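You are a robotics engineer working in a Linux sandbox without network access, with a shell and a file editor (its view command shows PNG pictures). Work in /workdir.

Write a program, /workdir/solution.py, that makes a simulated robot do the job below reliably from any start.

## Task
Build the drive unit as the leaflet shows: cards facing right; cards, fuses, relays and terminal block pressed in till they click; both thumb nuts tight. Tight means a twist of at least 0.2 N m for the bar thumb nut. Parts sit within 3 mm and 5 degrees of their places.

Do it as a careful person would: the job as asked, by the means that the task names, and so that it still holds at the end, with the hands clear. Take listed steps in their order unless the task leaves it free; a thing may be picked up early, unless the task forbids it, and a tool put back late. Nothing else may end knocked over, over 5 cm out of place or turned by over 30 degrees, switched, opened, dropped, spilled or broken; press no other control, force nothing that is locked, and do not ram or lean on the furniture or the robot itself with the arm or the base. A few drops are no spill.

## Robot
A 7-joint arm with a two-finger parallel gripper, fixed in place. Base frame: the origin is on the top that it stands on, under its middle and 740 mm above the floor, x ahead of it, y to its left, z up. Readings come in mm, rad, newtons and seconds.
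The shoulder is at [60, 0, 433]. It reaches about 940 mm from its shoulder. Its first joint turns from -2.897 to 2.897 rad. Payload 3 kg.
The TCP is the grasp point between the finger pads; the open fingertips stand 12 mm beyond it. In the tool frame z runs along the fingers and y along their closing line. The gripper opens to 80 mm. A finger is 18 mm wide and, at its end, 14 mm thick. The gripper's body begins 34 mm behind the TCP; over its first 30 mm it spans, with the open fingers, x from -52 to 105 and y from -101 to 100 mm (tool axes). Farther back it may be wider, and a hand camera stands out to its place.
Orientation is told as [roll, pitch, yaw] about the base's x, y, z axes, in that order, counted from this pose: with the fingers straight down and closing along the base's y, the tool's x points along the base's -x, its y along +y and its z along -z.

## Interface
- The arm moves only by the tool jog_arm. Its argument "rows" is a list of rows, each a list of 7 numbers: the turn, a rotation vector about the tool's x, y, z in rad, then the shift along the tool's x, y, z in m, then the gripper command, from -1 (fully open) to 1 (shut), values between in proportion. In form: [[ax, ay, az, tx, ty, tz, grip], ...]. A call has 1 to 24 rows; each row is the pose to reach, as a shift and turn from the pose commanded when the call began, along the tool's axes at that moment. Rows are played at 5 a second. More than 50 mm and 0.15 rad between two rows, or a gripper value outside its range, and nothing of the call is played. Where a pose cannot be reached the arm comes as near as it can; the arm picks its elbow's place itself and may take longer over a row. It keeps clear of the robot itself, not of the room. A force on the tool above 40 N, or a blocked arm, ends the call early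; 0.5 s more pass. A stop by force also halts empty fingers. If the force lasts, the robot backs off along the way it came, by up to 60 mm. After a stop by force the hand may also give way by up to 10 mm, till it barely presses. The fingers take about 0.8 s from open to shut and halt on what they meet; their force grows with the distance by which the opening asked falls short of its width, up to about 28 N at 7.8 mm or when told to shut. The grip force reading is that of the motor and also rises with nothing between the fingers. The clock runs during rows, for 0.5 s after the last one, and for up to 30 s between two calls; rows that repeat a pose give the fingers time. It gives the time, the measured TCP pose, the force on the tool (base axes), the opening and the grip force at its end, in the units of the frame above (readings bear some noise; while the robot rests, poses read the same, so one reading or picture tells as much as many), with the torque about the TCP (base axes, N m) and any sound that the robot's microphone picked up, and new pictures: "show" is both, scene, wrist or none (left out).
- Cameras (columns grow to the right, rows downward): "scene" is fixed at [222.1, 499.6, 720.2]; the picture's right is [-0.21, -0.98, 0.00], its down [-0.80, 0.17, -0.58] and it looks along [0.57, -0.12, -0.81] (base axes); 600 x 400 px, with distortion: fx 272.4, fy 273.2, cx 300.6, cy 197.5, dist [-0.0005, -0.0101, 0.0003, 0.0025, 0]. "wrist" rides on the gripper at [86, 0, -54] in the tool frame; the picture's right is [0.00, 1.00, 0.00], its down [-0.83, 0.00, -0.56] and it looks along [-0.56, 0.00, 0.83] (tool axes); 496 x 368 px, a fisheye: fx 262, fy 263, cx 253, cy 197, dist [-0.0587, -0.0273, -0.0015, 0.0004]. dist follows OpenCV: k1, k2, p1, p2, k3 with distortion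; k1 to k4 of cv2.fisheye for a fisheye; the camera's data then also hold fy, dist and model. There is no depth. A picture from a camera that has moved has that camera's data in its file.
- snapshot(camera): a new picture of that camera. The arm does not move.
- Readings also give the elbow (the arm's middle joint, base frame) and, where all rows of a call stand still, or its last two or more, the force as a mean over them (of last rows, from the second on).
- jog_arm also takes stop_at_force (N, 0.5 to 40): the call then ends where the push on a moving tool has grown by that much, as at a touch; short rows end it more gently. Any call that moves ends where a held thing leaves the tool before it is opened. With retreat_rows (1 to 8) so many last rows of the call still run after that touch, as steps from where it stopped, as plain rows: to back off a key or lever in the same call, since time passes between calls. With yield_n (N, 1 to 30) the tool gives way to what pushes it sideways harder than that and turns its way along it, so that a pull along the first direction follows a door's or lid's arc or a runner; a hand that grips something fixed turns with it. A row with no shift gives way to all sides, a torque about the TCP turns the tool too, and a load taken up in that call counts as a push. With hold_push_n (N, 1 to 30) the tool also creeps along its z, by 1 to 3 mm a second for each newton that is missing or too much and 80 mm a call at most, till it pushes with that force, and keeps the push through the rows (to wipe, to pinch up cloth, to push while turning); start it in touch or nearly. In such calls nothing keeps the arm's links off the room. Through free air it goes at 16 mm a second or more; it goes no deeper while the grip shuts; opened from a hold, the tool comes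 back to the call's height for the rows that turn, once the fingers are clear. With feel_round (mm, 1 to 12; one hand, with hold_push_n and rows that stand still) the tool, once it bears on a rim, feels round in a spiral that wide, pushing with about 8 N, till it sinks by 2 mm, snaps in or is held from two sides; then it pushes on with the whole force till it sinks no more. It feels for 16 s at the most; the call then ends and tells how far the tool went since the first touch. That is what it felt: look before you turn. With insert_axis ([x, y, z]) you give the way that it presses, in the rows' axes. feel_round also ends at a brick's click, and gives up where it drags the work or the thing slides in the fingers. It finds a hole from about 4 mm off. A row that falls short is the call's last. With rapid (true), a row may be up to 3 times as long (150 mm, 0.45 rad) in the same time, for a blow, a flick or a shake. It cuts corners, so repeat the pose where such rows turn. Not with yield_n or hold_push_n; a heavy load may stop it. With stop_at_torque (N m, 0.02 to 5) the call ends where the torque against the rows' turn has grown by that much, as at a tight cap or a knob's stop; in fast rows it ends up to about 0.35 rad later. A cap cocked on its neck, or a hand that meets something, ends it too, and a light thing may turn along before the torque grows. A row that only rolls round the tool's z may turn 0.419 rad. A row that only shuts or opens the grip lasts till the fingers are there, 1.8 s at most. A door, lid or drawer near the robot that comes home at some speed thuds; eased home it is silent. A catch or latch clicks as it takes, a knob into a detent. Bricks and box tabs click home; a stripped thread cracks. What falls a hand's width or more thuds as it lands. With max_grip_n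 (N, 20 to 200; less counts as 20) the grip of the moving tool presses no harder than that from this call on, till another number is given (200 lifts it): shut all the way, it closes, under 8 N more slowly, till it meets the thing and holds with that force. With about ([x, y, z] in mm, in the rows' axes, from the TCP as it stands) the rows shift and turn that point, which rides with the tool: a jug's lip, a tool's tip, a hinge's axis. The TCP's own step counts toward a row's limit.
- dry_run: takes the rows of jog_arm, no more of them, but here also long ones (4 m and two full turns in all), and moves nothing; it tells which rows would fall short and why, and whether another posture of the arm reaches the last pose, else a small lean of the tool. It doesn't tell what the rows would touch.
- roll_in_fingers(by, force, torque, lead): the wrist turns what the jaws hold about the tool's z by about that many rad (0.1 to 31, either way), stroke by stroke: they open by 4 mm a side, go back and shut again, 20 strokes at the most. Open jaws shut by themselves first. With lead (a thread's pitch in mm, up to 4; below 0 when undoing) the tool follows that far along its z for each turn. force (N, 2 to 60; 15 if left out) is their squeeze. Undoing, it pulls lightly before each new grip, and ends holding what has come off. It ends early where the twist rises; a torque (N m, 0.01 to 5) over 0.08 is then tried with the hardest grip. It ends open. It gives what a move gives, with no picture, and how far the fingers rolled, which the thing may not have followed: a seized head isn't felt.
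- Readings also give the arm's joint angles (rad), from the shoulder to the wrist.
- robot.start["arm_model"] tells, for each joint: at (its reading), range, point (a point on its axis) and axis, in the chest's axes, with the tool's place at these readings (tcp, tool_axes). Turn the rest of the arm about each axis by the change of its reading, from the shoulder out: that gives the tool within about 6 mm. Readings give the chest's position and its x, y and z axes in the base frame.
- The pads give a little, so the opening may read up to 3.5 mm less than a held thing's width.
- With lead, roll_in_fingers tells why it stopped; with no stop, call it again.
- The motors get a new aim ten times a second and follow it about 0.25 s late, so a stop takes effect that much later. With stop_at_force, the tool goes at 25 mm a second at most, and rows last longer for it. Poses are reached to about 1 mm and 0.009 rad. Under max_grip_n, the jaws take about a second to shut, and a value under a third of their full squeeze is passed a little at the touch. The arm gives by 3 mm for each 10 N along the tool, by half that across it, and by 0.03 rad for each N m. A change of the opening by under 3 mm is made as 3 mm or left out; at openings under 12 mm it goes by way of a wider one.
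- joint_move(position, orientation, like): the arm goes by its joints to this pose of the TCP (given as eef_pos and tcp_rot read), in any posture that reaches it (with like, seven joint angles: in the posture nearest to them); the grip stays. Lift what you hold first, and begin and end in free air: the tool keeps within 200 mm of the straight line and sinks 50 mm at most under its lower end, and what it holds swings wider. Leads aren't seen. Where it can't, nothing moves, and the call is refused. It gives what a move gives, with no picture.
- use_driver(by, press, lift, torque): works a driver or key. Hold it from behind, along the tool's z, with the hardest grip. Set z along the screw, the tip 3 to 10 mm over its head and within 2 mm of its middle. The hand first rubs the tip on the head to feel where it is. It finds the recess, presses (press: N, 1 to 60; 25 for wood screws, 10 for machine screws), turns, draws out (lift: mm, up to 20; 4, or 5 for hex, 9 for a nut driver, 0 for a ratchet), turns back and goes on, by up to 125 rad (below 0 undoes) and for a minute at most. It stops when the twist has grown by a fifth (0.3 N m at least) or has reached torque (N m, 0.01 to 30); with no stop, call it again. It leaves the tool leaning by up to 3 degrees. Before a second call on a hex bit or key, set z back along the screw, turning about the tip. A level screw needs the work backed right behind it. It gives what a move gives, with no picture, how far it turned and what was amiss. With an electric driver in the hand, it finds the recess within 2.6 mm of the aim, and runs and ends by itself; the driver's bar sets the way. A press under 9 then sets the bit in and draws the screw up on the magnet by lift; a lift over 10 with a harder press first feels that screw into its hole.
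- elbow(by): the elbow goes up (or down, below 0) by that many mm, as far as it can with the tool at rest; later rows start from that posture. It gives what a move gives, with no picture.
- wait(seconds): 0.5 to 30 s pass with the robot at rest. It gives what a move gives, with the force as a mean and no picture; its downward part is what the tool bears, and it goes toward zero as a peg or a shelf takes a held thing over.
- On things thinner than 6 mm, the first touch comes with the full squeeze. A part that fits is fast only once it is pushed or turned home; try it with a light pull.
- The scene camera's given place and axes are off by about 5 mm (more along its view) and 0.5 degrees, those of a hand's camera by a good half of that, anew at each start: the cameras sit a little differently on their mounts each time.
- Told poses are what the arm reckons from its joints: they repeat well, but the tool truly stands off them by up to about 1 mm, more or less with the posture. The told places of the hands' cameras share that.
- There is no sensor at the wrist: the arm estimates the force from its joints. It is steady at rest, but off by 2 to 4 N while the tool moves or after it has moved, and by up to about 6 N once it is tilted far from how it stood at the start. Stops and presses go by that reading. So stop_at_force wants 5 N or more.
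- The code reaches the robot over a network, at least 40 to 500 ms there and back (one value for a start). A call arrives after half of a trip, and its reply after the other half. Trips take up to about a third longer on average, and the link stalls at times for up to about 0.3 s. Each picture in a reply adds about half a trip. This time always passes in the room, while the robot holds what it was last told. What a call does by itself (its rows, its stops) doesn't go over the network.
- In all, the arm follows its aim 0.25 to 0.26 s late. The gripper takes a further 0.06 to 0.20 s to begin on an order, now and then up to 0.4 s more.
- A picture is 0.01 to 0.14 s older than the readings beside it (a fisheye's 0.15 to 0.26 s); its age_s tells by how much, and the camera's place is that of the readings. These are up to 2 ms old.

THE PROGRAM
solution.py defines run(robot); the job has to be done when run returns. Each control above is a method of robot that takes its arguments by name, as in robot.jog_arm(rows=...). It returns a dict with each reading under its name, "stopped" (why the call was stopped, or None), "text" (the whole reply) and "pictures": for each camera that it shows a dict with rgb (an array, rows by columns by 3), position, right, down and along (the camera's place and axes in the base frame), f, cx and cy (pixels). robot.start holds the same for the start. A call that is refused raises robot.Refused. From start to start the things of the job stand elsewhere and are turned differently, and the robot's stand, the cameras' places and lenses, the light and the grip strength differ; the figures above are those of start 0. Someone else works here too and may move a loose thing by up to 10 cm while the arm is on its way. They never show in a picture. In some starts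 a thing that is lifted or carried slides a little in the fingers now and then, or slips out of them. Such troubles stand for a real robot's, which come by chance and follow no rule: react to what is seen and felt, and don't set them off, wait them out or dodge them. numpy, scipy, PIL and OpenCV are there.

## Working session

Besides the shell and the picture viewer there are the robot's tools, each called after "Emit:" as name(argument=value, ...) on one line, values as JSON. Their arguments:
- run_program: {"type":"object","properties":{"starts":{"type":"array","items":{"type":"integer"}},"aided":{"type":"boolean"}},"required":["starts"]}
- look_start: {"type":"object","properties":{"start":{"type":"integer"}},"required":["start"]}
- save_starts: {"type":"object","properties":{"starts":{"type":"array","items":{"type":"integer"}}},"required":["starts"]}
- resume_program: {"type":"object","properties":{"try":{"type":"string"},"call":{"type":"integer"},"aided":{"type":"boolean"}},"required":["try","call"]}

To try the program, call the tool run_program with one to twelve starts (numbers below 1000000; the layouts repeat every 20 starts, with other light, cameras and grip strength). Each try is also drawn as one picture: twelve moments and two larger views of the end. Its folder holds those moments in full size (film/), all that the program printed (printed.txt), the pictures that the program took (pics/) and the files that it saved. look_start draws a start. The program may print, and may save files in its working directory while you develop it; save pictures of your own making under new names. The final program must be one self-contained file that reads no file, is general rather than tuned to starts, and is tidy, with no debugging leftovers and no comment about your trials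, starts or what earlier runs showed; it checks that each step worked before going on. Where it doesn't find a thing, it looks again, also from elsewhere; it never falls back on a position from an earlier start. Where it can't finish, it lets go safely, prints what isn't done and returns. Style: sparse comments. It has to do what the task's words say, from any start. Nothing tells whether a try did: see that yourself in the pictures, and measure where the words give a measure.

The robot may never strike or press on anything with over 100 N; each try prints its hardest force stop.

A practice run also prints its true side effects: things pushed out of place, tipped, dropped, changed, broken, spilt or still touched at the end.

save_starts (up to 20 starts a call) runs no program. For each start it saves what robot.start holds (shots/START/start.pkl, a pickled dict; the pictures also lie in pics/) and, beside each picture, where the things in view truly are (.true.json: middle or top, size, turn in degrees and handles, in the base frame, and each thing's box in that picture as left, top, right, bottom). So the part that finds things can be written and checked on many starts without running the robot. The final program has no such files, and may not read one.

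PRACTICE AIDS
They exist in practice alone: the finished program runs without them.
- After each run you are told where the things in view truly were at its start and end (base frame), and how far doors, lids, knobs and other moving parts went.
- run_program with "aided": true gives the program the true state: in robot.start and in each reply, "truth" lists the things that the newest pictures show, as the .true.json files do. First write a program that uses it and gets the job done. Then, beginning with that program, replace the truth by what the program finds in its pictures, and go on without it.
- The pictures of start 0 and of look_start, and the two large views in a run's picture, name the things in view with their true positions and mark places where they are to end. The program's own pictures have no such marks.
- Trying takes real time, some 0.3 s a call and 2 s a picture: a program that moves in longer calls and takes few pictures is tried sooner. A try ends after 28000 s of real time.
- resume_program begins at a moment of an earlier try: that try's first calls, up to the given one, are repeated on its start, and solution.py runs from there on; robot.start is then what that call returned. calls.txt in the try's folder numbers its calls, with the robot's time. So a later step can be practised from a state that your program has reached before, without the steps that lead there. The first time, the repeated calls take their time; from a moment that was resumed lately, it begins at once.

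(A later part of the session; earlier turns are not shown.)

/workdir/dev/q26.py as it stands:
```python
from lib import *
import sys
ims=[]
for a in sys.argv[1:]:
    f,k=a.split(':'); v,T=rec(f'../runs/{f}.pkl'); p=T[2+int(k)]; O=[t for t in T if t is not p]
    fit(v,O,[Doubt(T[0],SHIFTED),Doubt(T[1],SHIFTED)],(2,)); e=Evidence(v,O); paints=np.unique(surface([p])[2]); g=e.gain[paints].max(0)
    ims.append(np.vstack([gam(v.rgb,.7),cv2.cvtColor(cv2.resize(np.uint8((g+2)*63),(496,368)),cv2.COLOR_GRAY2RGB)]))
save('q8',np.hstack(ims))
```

```bash
cd /workdir/dev; export OMP_NUM_THREADS=1 OPENBLAS_NUM_THREADS=1; python3 q26.py 021_start12/v0217:3 021_start2/v0137:2 021_start3/v0856:14; grep -A12 "^643 " ../runs/021_start12/log.txt | cut -c1-200
```

```text
643 1061s look.look 1 tcp [-212.9   44.7  227.3] F [-0.2 -0.1  1.6] w 8.1 
   fit kit board [ 0.3  0.3 -1.   1.   0.4  1.2] chassis [-1.3 -1.4 -0.3  0.8 -2.8  0.6] 0.3s
   hunt 1.2266825 [-283.41   51.97   14.84    0.01   -1.57    0.01]
644 1063s hunt.go 7 tcp [-218.    54.6  218. ] F [1.3 1.6 1.7] w 8.1 q [ 1.1 -0.5 -1.1  3.  -1.   0.6  0.1] out of reach, approached as far as the arm can: row 2 (row 2: the arm would meet the robot's
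645 1064s hunt.go 6 tcp [-218.6   54.1  216.9] F [ 0.7 -0.7  2.1] w 8.1 q [ 1.1 -0.5 -1.2  3.  -1.   0.6  0.1] out of reach, approached as far as the arm can: row 2 (row 2: the arm would meet the robo
processor card: it was not found; trying again
646 1065s install.recover 1 tcp [-218.6   54.3  216.9] F [ 0.9 -0.6  2. ] w 8.1 
   truth [('brake relay', [738.0, 338.0, 26.0], 42.0, 0), ('processor card', [262.0, 2.0, 26.0], -135.0, 109)]
647 1066s install.recover 1 tcp [-218.6   54.3  216.9] F [ 0.9 -0.6  2. ] w 8.1 
   truth [('brake relay', [738.0, 338.0, 26.0], 42.0, 0), ('processor card', [262.0, 2.0, 26.0], -135.0, 109)]
648 1067s hunt.go 4 tcp [-218.6   54.3  216.9] F [ 0.8 -0.6  2. ] w 8.1 q [ 1.1 -0.5 -1.2  3.  -1.   0.6  0.1] out of reach, approached as far as the arm can: row 2 (row 2: the arm would meet the robo
649 1068s hunt.go 5 tcp [-226.8   45.7  218.8] F [0.1 1.6 1.1] w 8.1 q [ 1.  -0.5 -1.1  3.  -1.   0.6  0.1] out of reach, approached as far as the arm can: row 2 (row 2: the arm would meet the robot's
650 1069s hunt.go 4 tcp [-226.7   45.5  218.9] F [0.1 1.6 1. ] w 8.1 q [ 1.  -0.5 -1.1  3.  -1.   0.6  0.1] out of reach, approached as far as the arm can: row 2 (row 2: the arm would meet the robot's
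```

View /workdir/pics/q8.png

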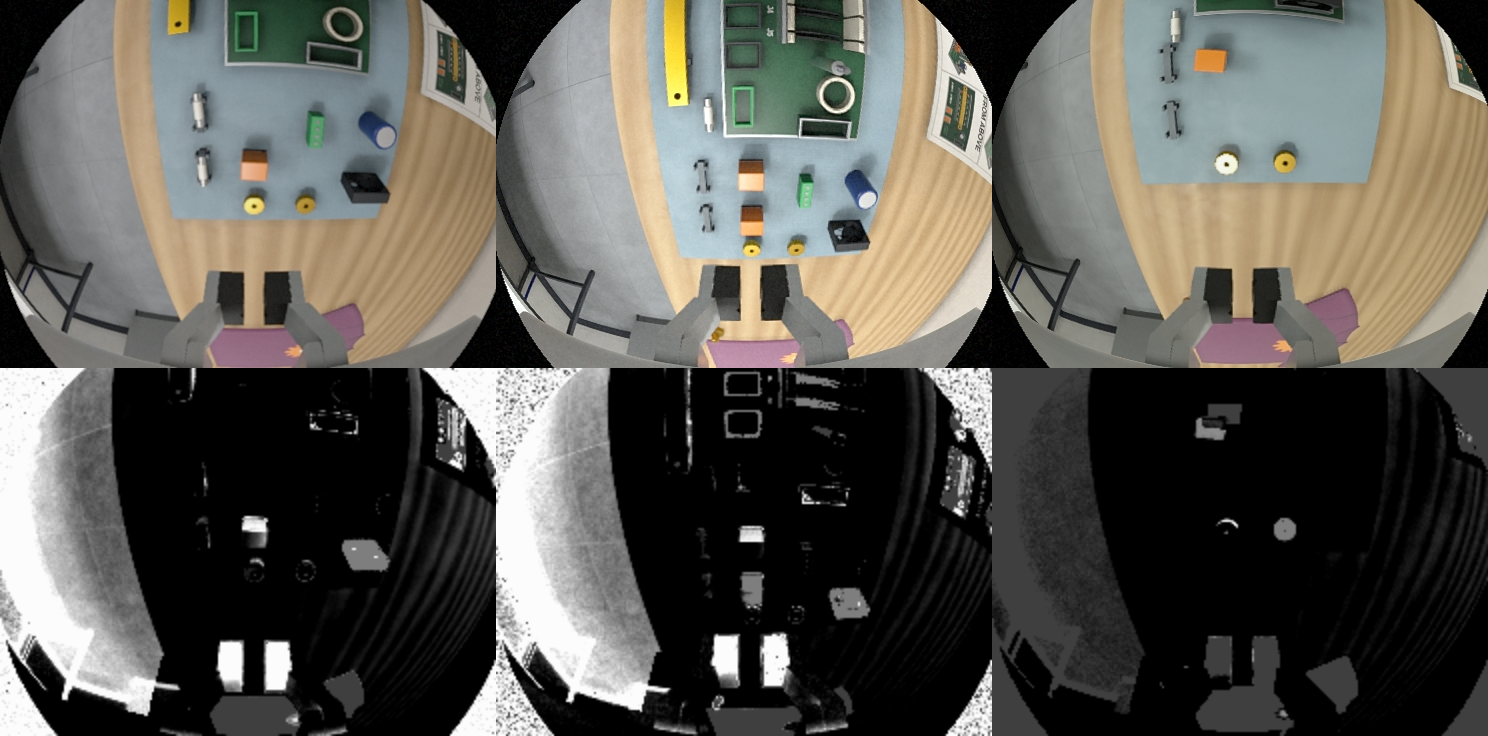

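```bash
cd /workdir/dev && wc -l core.py model.py eyes.py arm.py plan.py job.py devwrap.py x3.py x4.py && ls /workdir && ls /workdir/runs 2>/dev/null | tail -5
```

```text
  306 core.py
  151 model.py
  205 eyes.py
  165 arm.py
  104 plan.py
  437 job.py
   88 devwrap.py
   29 x3.py
   30 x4.py
 1515 total
dev
pics
runs
shots
solution.py
start0
020_start9
021_start12
021_start2
021_start3
021_start5
```

```bash
cd /workdir/dev && cat core.py model.py
```

```text
import contextlib
import functools
import itertools
from dataclasses import dataclass

import cv2
import numpy as np
from scipy import sparse
from scipy.linalg import block_diag
from scipy.sparse.linalg import splu
from scipy.spatial.transform import Rotation


# ---------------------------------------------------------------- geometry (mm, rad)

def frame(p=(0, 0, 0), turn=(0, 0, 0)):
    T = np.eye(4)
    T[:3, :3] = Rotation.from_rotvec(turn).as_matrix()
    T[:3, 3] = p
    return T


def at(x=0, y=0, z=0, yaw=0):
    return frame((x, y, z), (0, 0, yaw))


def moved(twist):
    return frame(twist[:3], twist[3:])


def twist_of(T):
    return np.r_[T[:3, 3], Rotation.from_matrix(T[:3, :3]).as_rotvec()]


def apply(T, P):
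    return np.asarray(P) @ T[:3, :3].T + T[:3, 3]


def adjoint(T):
    """Carries a twist in the frame T over to the frame that T is given in."""
    R = T[:3, :3]
    return np.block([[R, np.cross(np.eye(3), T[:3, 3]) @ R], [0 * R, R]])


def raised(T, dz):
    return at(z=dz) @ T


inv = np.linalg.inv
DOWN = frame(turn=(0, np.pi, 0))


class Solid:
    """A box, or a cylinder along `axis`, with holes through it."""

    def __init__(self, x, y, z, paint=None, holes=(), axis=None):
        self.lo, self.hi = np.array([x, y, z], np.float32).T
        self.axis, self.holes, self.paint = axis, holes, paint
        ticks = [np.linspace(a, b, 2 + int((b - a) / 25)) for a, b in zip(self.lo, self.hi)]
        self.hull = np.stack(np.meshgrid(*ticks), -1).reshape(-1, 3)

    def crossing(self, eye, ray):
        """Distances at which rays enter and leave, and the faces there."""
        spans = []
        for k in range(3) if self.axis is None else [self.axis]:
            a, b = (self.lo[k] - eye[k]) / ray[k], (self.hi[k] - eye[k]) / ray[k]
            spans.append((np.minimum(a, b), np.maximum(a, b)))
        if self.axis is not None:
            i, j = (k for k in range(3) if k != self.axis)
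            off, radius = eye - (self.lo + self.hi) / 2, (self.hi[i] - self.lo[i]) / 2
            a, b = ray[i] ** 2 + ray[j] ** 2, off[i] * ray[i] + off[j] * ray[j]
            root = b * b - a * (off[i] ** 2 + off[j] ** 2 - radius ** 2)
            root = np.sign(root) * np.sqrt(abs(root))
            spans.append(((-b - root) / a, (root - b) / a))
        enter = functools.reduce(np.maximum, (s[0] for s in spans))
        leave = functools.reduce(np.minimum, (s[1] for s in spans))
        face_in = sum((s[0] == enter) * np.int16(k) for k, s in enumerate(spans) if k)
        face_out = sum((s[1] == leave) * np.int16(k) for k, s in enumerate(spans) if k)
        return enter, leave, face_in, face_out

    def hit(self, eye, ray):
        enter, leave, face, _ = self.crossing(eye, ray)
        for hole in self.holes:
            start, end, _, wall = hole.crossing(eye, ray)
            inside = (start <= enter + .01) & (enter < end)
            enter, face = np.where(inside, end + .01, enter), np.where(inside, wall + 3, face)
        return np.where((enter < leave) & (enter > 0), enter, np.inf), face


def span(middle, size):
    return middle - size / 2, middle + size / 2


def block(x, y, sx, sy, z, paint=None, holes=()):
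    return Solid(span(x, sx), span(y, sy), z, paint, holes)


def disc(x, y, diameter, z, paint=None, holes=()):
    return Solid(span(x, diameter), span(y, diameter), z, paint, holes, axis=2)


def pocket(x, y, sx, sy, wall, z, paint):
    return block(x, y, sx + 2 * wall, sy + 2 * wall, z, paint, [block(x, y, sx, sy, z)])


# ---------------------------------------------------------------- cameras

class Lens:
    def __init__(self, picture):
        self.f = np.array([picture['f'], picture.get('fy', picture['f'])])
        self.c = np.array([picture['cx'], picture['cy']])
        self.k = np.r_[picture.get('dist', ()), np.zeros(5)]
        self.fisheye = picture.get('model') == 'fisheye'
        self.shape = picture['rgb'].shape[:2]

    def bend(self, angle):
        s, k = angle * angle, self.k
        return 1 + s * (k[0] + s * (k[1] + s * (k[2] + s * k[3])))

    def project(self, P):
        xy, z, k = P[..., :2], P[..., 2:], self.k
        r = np.linalg.norm(xy, axis=-1, keepdims=True) + 1e-9
        if self.fisheye:
            angle = np.arctan2(r, z)
            flat = xy / r * angle * self.bend(np.minimum(angle, 1.3))
        else:
            xy = xy / np.maximum(z, r / 2.5)
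            s = (xy * xy).sum(-1, keepdims=True)
            flat = xy * (1 + s * (k[0] + s * (k[1] + s * k[4])) + 2 * xy @ k[[3, 2], None]) + s * k[[3, 2]]
        return flat * self.f + self.c

    def rays(self, uv):
        flat = (uv - self.c) / self.f
        r = np.linalg.norm(flat, axis=-1, keepdims=True) + 1e-9
        angle = r
        for _ in range(12):
            angle = r / self.bend(np.minimum(angle, 1.3))
        return np.concatenate([flat / r * np.sin(angle), np.cos(angle)], -1)

    @functools.lru_cache(None)
    def grid(self, scale):
        """Four rays for each pixel of the picture shrunk by `scale`, on a turned grid."""
        v, u = np.mgrid[:self.shape[0] // scale * 2, :self.shape[1] // scale * 2]
        uv = np.stack([u + v % 2 / 2 - .25, v - u % 2 / 2 + .25], -1)
        rays = self.rays((uv + .5) * scale / 2 - .5)
        return np.ascontiguousarray(np.moveaxis(rays, -1, 0), np.float32)


def render(lens, bodies, scale, window):
    """Range and face number along each ray; bodies are (solids, pose in the camera's frame)."""
    rays = lens.grid(scale)[:, window[1] * 2:window[3] * 2, window[0] * 2:window[2] * 2]
    depth = np.full(rays.shape[1:], 1e4, np.float32)
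    label = np.zeros(rays.shape[1:], np.int32)
    number = 0
    for solids, pose in bodies:
        eye, back = inv(pose)[:3, 3].astype(np.float32), pose[:3, :3].T.astype(np.float32)
        for solid in solids:
            number += 1
            uv = (lens.project(apply(pose, solid.hull)) / scale - window[:2]) * 2
            u0, v0 = np.maximum(uv.min(0) - 6, 0).astype(int)
            u1, v1 = np.minimum(uv.max(0) + 8, depth.shape[::-1]).astype(int)
            if u1 <= u0 or v1 <= v0:
                continue
            part = np.s_[v0:v1, u0:u1]
            with np.errstate(all='ignore'):
                far, face = solid.hit(eye, np.tensordot(back, rays[:, v0:v1, u0:u1], 1))
            nearer = far < depth[part]
            np.copyto(depth[part], far, where=nearer)
            np.copyto(label[part], face + 8 * number, where=nearer)
    return depth, label, rays


class Match:
    """A window of a picture, explained by the faces of bodies.

    Each face takes whatever smooth colour fits best, so only the outlines count.
    """

    def __init__(self, lens, rgb, bodies, scale, window):
        self.lens, self.scale = lens, scale
        height, width = (n // scale for n in lens.shape)
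        left, top = np.clip(window[:2] // scale, 0, (width - 4, height - 4)).astype(int)
        right, bottom = np.clip(window[2:] // scale, (left + 4, top + 4), (width, height)).astype(int)
        image = cv2.GaussianBlur(rgb.astype(np.float32), (0, 0), .55 * scale)
        image = cv2.resize(image[:height * scale, :width * scale], (width, height), interpolation=cv2.INTER_AREA)
        self.image = image[top:bottom, left:right]
        self.depth, self.label, self.rays = render(lens, bodies, scale, np.array([left, top, right, bottom]))
        paints = [None] + [solid.paint for solids, _ in bodies for solid in solids]
        masked = np.array([paint == 'mask' for paint in paints])[self.label // 8] | (self.rays[2] < np.cos(1.02))
        self.masked = cv2.dilate(np.uint8(masked), np.ones((9, 9), np.uint8)) > 0

    def edges(self):
        """Rows of column, row, direction, the faces on both sides, the solid in front, and the point on it."""
        depth, label, found = self.depth, self.label, []
        for axis in (0, 1):
            v, u = np.nonzero(np.diff(label, axis=1 - axis))
            first, second = (v, u), (v + axis, u + 1 - axis)
            gap = depth[first] - depth[second]
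            front = np.where(abs(gap) < 1.5 * self.scale, label[first] > label[second], gap < 0)
            v, u = np.where(front, first, second)
            found.append(np.c_[(first[1] + second[1]) / 4 - .25, (first[0] + second[0]) / 4 - .25,
                               np.full(len(v), axis), label[first], label[second], label[v, u] // 8 - 1,
                               (self.rays[:, v, u] * depth[v, u]).T][~self.masked[v, u]])
        return np.vstack(found)

    def basis(self, face, u, v):
        """Keys and weights of a face's colour: a constant plus a coarse bilinear field."""
        u, v = np.maximum(u, 0) / 14, np.maximum(v, 0) / 14
        keys, weights = [face * 4096 + 4095], [np.ones(len(face))]
        for i, j in ((0, 0), (0, 1), (1, 0), (1, 1)):
            keys.append(face * 4096 + (u.astype(int) + i) * 64 + v.astype(int) + j)
            weights.append(abs(1 - i - u % 1) * abs(1 - j - v % 1))
        return np.array(keys), np.array(weights)

    def design(self, v, u):
        """The keys of the face colours that show in these pixels, and their shares in each pixel."""
        taps = np.arange(-4, 6)
        bell = np.exp(-(taps - .5) ** 2 / 8)
        bell = np.outer(bell, bell).ravel() / bell.sum() ** 2
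        label = np.pad(self.label, 5, 'edge')
        seen = label.ravel()[((2 * v + 5) * label.shape[1] + 2 * u + 5)[:, None] + (taps[:, None] * label.shape[1] + taps).ravel()]
        cover = sparse.csr_matrix((np.tile(bell, len(v)), seen.ravel(), np.arange(len(v) + 1) * len(bell)))
        cover = (cover @ sparse.identity(cover.shape[1], format='csr')).tocoo()
        keys, weights = self.basis(cover.col.astype(int), u[cover.row], v[cover.row])
        keys, column = np.unique(keys, return_inverse=True)
        return keys, sparse.csr_matrix(((weights * cover.data).ravel(), (np.tile(cover.row, 5), column.ravel())))

    @staticmethod
    def painter(keys, A, trust):
        """The least-squares map from pixel values to face colours."""
        At = A.T.multiply(trust).tocsr()
        ridge = sparse.diags(np.where(keys % 4096 == 4095, .01, .3))
        solver = splu((At @ A + ridge).tocsc(), 'MMD_AT_PLUS_A', 0, options={'SymmetricMode': True})
        return lambda values: solver.solve(At @ values)

    def misfit(self, v, u):
        """What stays unexplained in these pixels, on a scale that lifts the shadows."""
        keys, A = self.design(v, u)
        colours = np.sqrt(self.image[v, u].astype(float) + 10)
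        colours -= colours.mean(0)
        return ((colours - A @ self.painter(keys, A, np.ones(len(v)))(colours)) ** 2).mean(1)

    def equations(self, motion):
        """Normal equations of a step that betters the match.

        motion(points, solid numbers) tells how points move with each unknown.
        """
        edges = self.edges()
        flow = motion(edges[:, 6:], edges[:, 5].astype(int))
        live = flow.any((1, 2))
        edges, flow = edges[live], flow[live]
        if len(edges) < 12:
            return np.zeros((flow.shape[2],) * 2), np.zeros(flow.shape[2])
        points, along = edges[:, 6:], edges[:, 2].astype(int)
        slope = np.stack([self.lens.project(points + e * .01) - self.lens.project(points) for e in np.eye(3)], 2)
        flow = np.einsum('ni,nik->nk', slope[np.arange(len(edges)), along] / .01 / self.scale, flow)

        shape = self.image.shape[:2]
        eu, ev = np.rint(edges[:, :2]).astype(int).T
        near = np.zeros(shape, np.uint8)
        near[ev, eu] = 1
        near = cv2.dilate(near, cv2.getStructuringElement(cv2.MORPH_ELLIPSE, (7, 7))) & ~self.masked[::2, ::2]
        v, u = np.nonzero(near)
        keys, A = self.design(v, u)
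        colours = self.image[v, u].astype(float)
        colours -= colours.mean(0)
        trust = np.ones(len(v))
        for _ in range(2):
            painter = self.painter(keys, A, trust)
            paint = painter(colours)
            misfit = colours - A @ paint
            local = np.zeros(shape, np.float32)
            local[v, u] = (misfit ** 2).mean(1)
            local = cv2.blur(local, (5, 5))[v, u] / cv2.blur(np.float32(near), (5, 5))[v, u]
            usual = np.median(local) + 4
            used, trust = trust, 2 * usual / (usual + local)

        def colour_of(side):
            wanted, weights = self.basis(side.astype(int), edges[:, 0], edges[:, 1])
            found = np.minimum(np.searchsorted(keys, wanted), len(keys) - 1)
            return np.einsum('kn,knc->nc', weights * (keys[found] == wanted), paint[found])

        contrast = np.clip(colour_of(edges[:, 3]) - colour_of(edges[:, 4]), -255, 255)
        row = np.full(shape, -1)
        row[v, u] = np.arange(len(v))
        du, dv = (a.ravel() for a in np.mgrid[-2:3, -2:3])
        pu, pv = eu[:, None] + du, ev[:, None] + dv
        rows = np.pad(row, 3, constant_values=-1)[pv + 3, pu + 3]
        weight = np.exp(-((pu - edges[:, :1]) ** 2 + (pv - edges[:, 1:2]) ** 2) / 2) / (4 * np.pi) * (rows >= 0)
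        spread = sparse.csc_matrix((weight.ravel(), np.maximum(rows, 0).ravel(), np.arange(len(edges) + 1) * 25),
                                   (len(v), len(edges)))
        H, g = 0, 0
        for channel in range(3):
            J = spread @ (flow * contrast[:, channel, None])
            J -= A @ painter(J)
            H = H + J.T @ (J * used[:, None])
            g = g + J.T @ (misfit[:, channel] * used)
        return H / usual / 60, g / usual / 60


def rigid(pose, points):
    """How points (camera frame) of a body move with the twist of the body in its own frame."""
    R = pose[:3, :3]
    arm = points - pose[:3, 3]
    return np.concatenate([np.broadcast_to(R, (len(points), 3, 3)),
                           np.stack([np.cross(R[:, k], arm) for k in range(3)], 2)], 2)


# ---------------------------------------------------------------- the kit

FLOOR = 8.0
DECK = 18.6
SLOTS = [-105 + 27 * k for k in range(6)]
STUDS = [(-133, 18), (58, 18)]
HOLDERS = [(-315, 58), (-263, 58), (-315, -57), (-211, 58), (-263, -57), (-211, -57)]
SIDES = (-1, 1)


def board_solids():
    solids = [block(0, -12, 699, 299, (0, FLOOR), 'board')]
    solids += [block(x, -124, 8.8, 28.8, (FLOOR, 16), 'grey') for x in (-60, 60)]
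    for x in (200, 265):
        solids += [block(x, -107, 43.6, 8, (FLOOR, 15.8), 'grey')]
        solids += [block(x + 16 * i, -107 + 6.35 * j, 4.9, 3.5, (FLOOR, 20.6), 'grey') for i in SIDES for j in SIDES]
    return solids + [block(x + 3.35 * i, y, 4.1, 52, (FLOOR, 21.7), 'grey') for x, y in HOLDERS for i in SIDES]


def chassis_solids():
    solids = [block(0, 0, 295.7, 155.5, (11.6, 15.6), 'steel'), block(0, 0, 287.8, 149.8, (15.6, DECK), 'deck')]
    solids += [block(-37.5, 18 + 39 * j, 159, 3.3, (DECK, 63.8), 'steel') for j in SIDES]
    ends = [-115.7] + [x + 1.25 * i for x in SLOTS for i in SIDES] + [40.7]
    solids += [Solid(ends[k:k + 2], span(18 + 32.7 * j, 5.7), (DECK, 61.6), 'beige')
               for k in range(0, 14, 2) for j in SIDES]
    solids += [block(x + 2.9 * i, 18, 3.1, 52, (DECK, 25.8), 'black') for x in SLOTS for i in SIDES]
    for x, y in STUDS:
        solids += [disc(x, y, 12.1, (DECK, 92), 'steel'), disc(x, y, 5.4, (92, 110.5), 'steel')]
    solids += [pocket(x, -56, 23, 29.4, 2.7, (DECK, 25.4), 'black') for x in (12, 56)]
    solids += [pocket(110, -56, 38, 15.9, 2.7, (DECK, 27.6), 'green'),
               pocket(130, 30, 17.7, 52.7, 2.5, (DECK, 34.6), 'steel'),
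               disc(92, 40, 39.3, (DECK, 32.2), 'beige', [disc(92, 40, 31.2, (DECK, 32.2))])]
    for x in (-105, -45):
        solids += [block(x, -56, 40.2, 8, (DECK, 23.4), 'black')]
        solids += [block(x + 21.35 * i, -56, 2.5, 8, (DECK, 28.6), 'black') for i in SIDES]
        solids += [block(x + 15 * i, -56 + 6.95 * j, 5.9, 2.9, (DECK, 28.9), 'brass') for i in SIDES for j in SIDES]
    return solids


def card_solids(face, handle, chips):
    return [block(0, 0, 2, 70, (0, 58), face), block(0, 0, 2.2, 44, (.2, 6), 'brass'), *chips,
            block(0, 0, 11.6, 39.8, (58, 71.7), handle)]


@dataclass(eq=False)
class Kind:
    """A sort of part, standing on its origin.

    It is held at height `grip`, the fingertips `bite` beyond that, across one of `jaws` (yaw in degrees, width).
    `entry` is how far it travels from meeting its socket to being home; a catch on the way yields below `catch` N.
    """
    name: str
    solids: list
    grip: float
    bite: float
    jaws: list
    entry: float
    catch: float = 0
    rest: str = 'floor'
    rolls: tuple = (0,)
    round_about: int = None


ALL_ROUND = range(0, 180, 30)
FUSE = Kind('fuse', [Solid((-9.7, 9.7), (-4.9, 4.9), (.1, 9.9), 'beige', axis=0)]
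            + [Solid(span(14.3 * i, 9.2), (-4.9, 4.9), (.1, 9.9), 'steel', axis=0) for i in SIDES],
            5, 3, [(0, 10)], 5, 15, 'cradle', (0, -8, 8, -14, 14), 0)
RELAY = Kind('relay', [block(0, 0, 21.7, 27.8, (0, 5.3), 'black'), block(0, 0, 21.3, 27.2, (5.3, 36), 'orange')],
             26, 8, [(90, 22), (0, 28)], 7, 20)
TERMINAL = Kind('terminal block', [block(0, 0, 35.7, 13.7, (0, 24), 'green')]
                + [disc(x, 0, 4.8, (24, 24.2), 'steel') for x in (-12, -4, 4, 12)],
                19, 7, [(0, 14), (90, 36)], 9, 12)
CAPACITOR = Kind('capacitor', [disc(0, 0, 29.7, (0, 46.8), 'blue'), disc(0, 0, 23.2, (46.8, 48.3), 'steel')],
                 37, 8, [(yaw, 30) for yaw in ALL_ROUND], 14, round_about=2)
FAN = Kind('fan', [block(0, 0, 14.7, 49.7, (0, 49.6), 'black', [Solid((-7.4, 7.4), (-23.2, 23.2), (1.6, 48), axis=0)]),
                   Solid((-7, 7), (-9.8, 9.8), (15, 34.6), 'black', axis=0),
                   Solid((-.5, .5), (-23.2, 23.2), (1.6, 48), 'mask', axis=0)],
           39, 8, [(0, 50), (90, 15)], 16)
PROCESSOR = Kind('processor card', card_solids('blue', 'red', []), 69.5, 6.5, [(0, 40)], 43.5, 20, 'holder')
AXIS = Kind('axis card', card_solids('card', 'black', [Solid((1, 4.4), (-18.8, 18.8), (17.5, 45.7), 'steel')]
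            + [Solid((4.4, 12.1), span(5.16 * k - 18.05, 1.5), (17.5, 45.7), 'steel') for k in range(8)]
            + [Solid((1, 2.8), span(25 * j, 5.8), (19, 36), 'black') for j in SIDES]), 69.5, 6.5, [(0, 40)], 43.5, 20, 'holder')
BAR = Kind('clamp bar', [block(0, 0, 212.7, 21.7, (0, 7.7), 'yellow', [disc(95.5 * i, 0, 7.3, (0, 7.7)) for i in SIDES])],
           4, 2.5, [(0, 22)], 19, 0, 'blocks', (0, -2, 2))
NUT = Kind('thumb nut', [disc(0, 0, 16.9, (0, 5.5), 'brass'), disc(0, 0, 25.3, (5.5, 15.7), 'brass', [disc(0, 0, 6.4, (5.5, 15.7))])],
           11, 4.5, [(yaw, 26) for yaw in ALL_ROUND], 11, round_about=2)

# The leaflet's order: what, where the kit board holds it, and where it goes on the chassis.
LEAFLET = [(FUSE, at(200, -107, 16), at(-105, -56, 23.6)),
           (FUSE, at(265, -107, 16), at(-45, -56, 23.6)),
           (RELAY, at(195, -47, FLOOR), at(12, -56, DECK)),
           (RELAY, at(255, -47, FLOOR), at(56, -56, DECK)),
           (TERMINAL, at(215, 18, FLOOR), at(110, -56, DECK)),
           (CAPACITOR, at(205, 88, FLOOR), at(92, 40, DECK)),
           (FAN, at(280, 88, FLOOR), at(130, 30, DECK)),
           *[(AXIS if k else PROCESSOR, frame((*HOLDERS[k], FLOOR), (0, .04, 0)), at(SLOTS[k], 18, DECK))
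             for k in range(6)],
           (BAR, at(0, -124, 16), at(-37.5, 18, 92)),
           (NUT, at(315, -47, FLOOR), at(*STUDS[0], 100)),
           (NUT, at(315, 18, FLOOR), at(*STUDS[1], 100))]


# The leaflet leans back on its stand somewhere behind the board.
BEHIND_BOARD = [Solid((-260, 260), (156 + z / 2, 420), (0, z + 10)) for z in range(0, 270, 10)]


# How far (mm, rad) a resting part may be from where it is thought to be.
ON_BOARD = (4, 4, .1, .002, .002, .12)
IN_HOLDER = (2, 4, .1, .02, .02, .04)
LEANING = (4, 4, 2, .1, .1, .12)


class Thing:
    """Solids that move as one; `local` is their pose on whatever carries them."""

    def __init__(self, name, solids, carrier, local):
        self.name, self.solids, self.carrier, self.local = name, solids, carrier, local
        self.hull = np.vstack([solid.hull for solid in solids])

    @property
    def pose(self):
        return self.carrier.pose @ self.local if self.carrier else self.local

    @pose.setter
    def pose(self, pose):
        self.local = inv(self.carrier.pose) @ pose if self.carrier else pose

    def hand_to(self, carrier):
        self.carrier, self.local = carrier, inv(carrier.pose) @ self.pose

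    def lineage(self):
        return [self] + (self.carrier.lineage() if isinstance(self.carrier, Thing) else [])

    def distance(self, pose):
        """How far any of its points is from where it would be at that pose."""
        return np.linalg.norm(apply(self.pose, self.hull) - apply(pose, self.hull), axis=1).max()


class Part(Thing):
    def __init__(self, kind, board, home, seat):
        super().__init__(kind.name, kind.solids, board, home)
        self.kind, self.home, self.seat = kind, home, seat
        self.lost = self.leaning = False
        self.blocked = 0
        self.middle = (self.hull.min(0) + self.hull.max(0)) / 2

    @property
    def spread(self):
        return LEANING if self.leaning else IN_HOLDER if self.kind.rest == 'holder' else ON_BOARD
```

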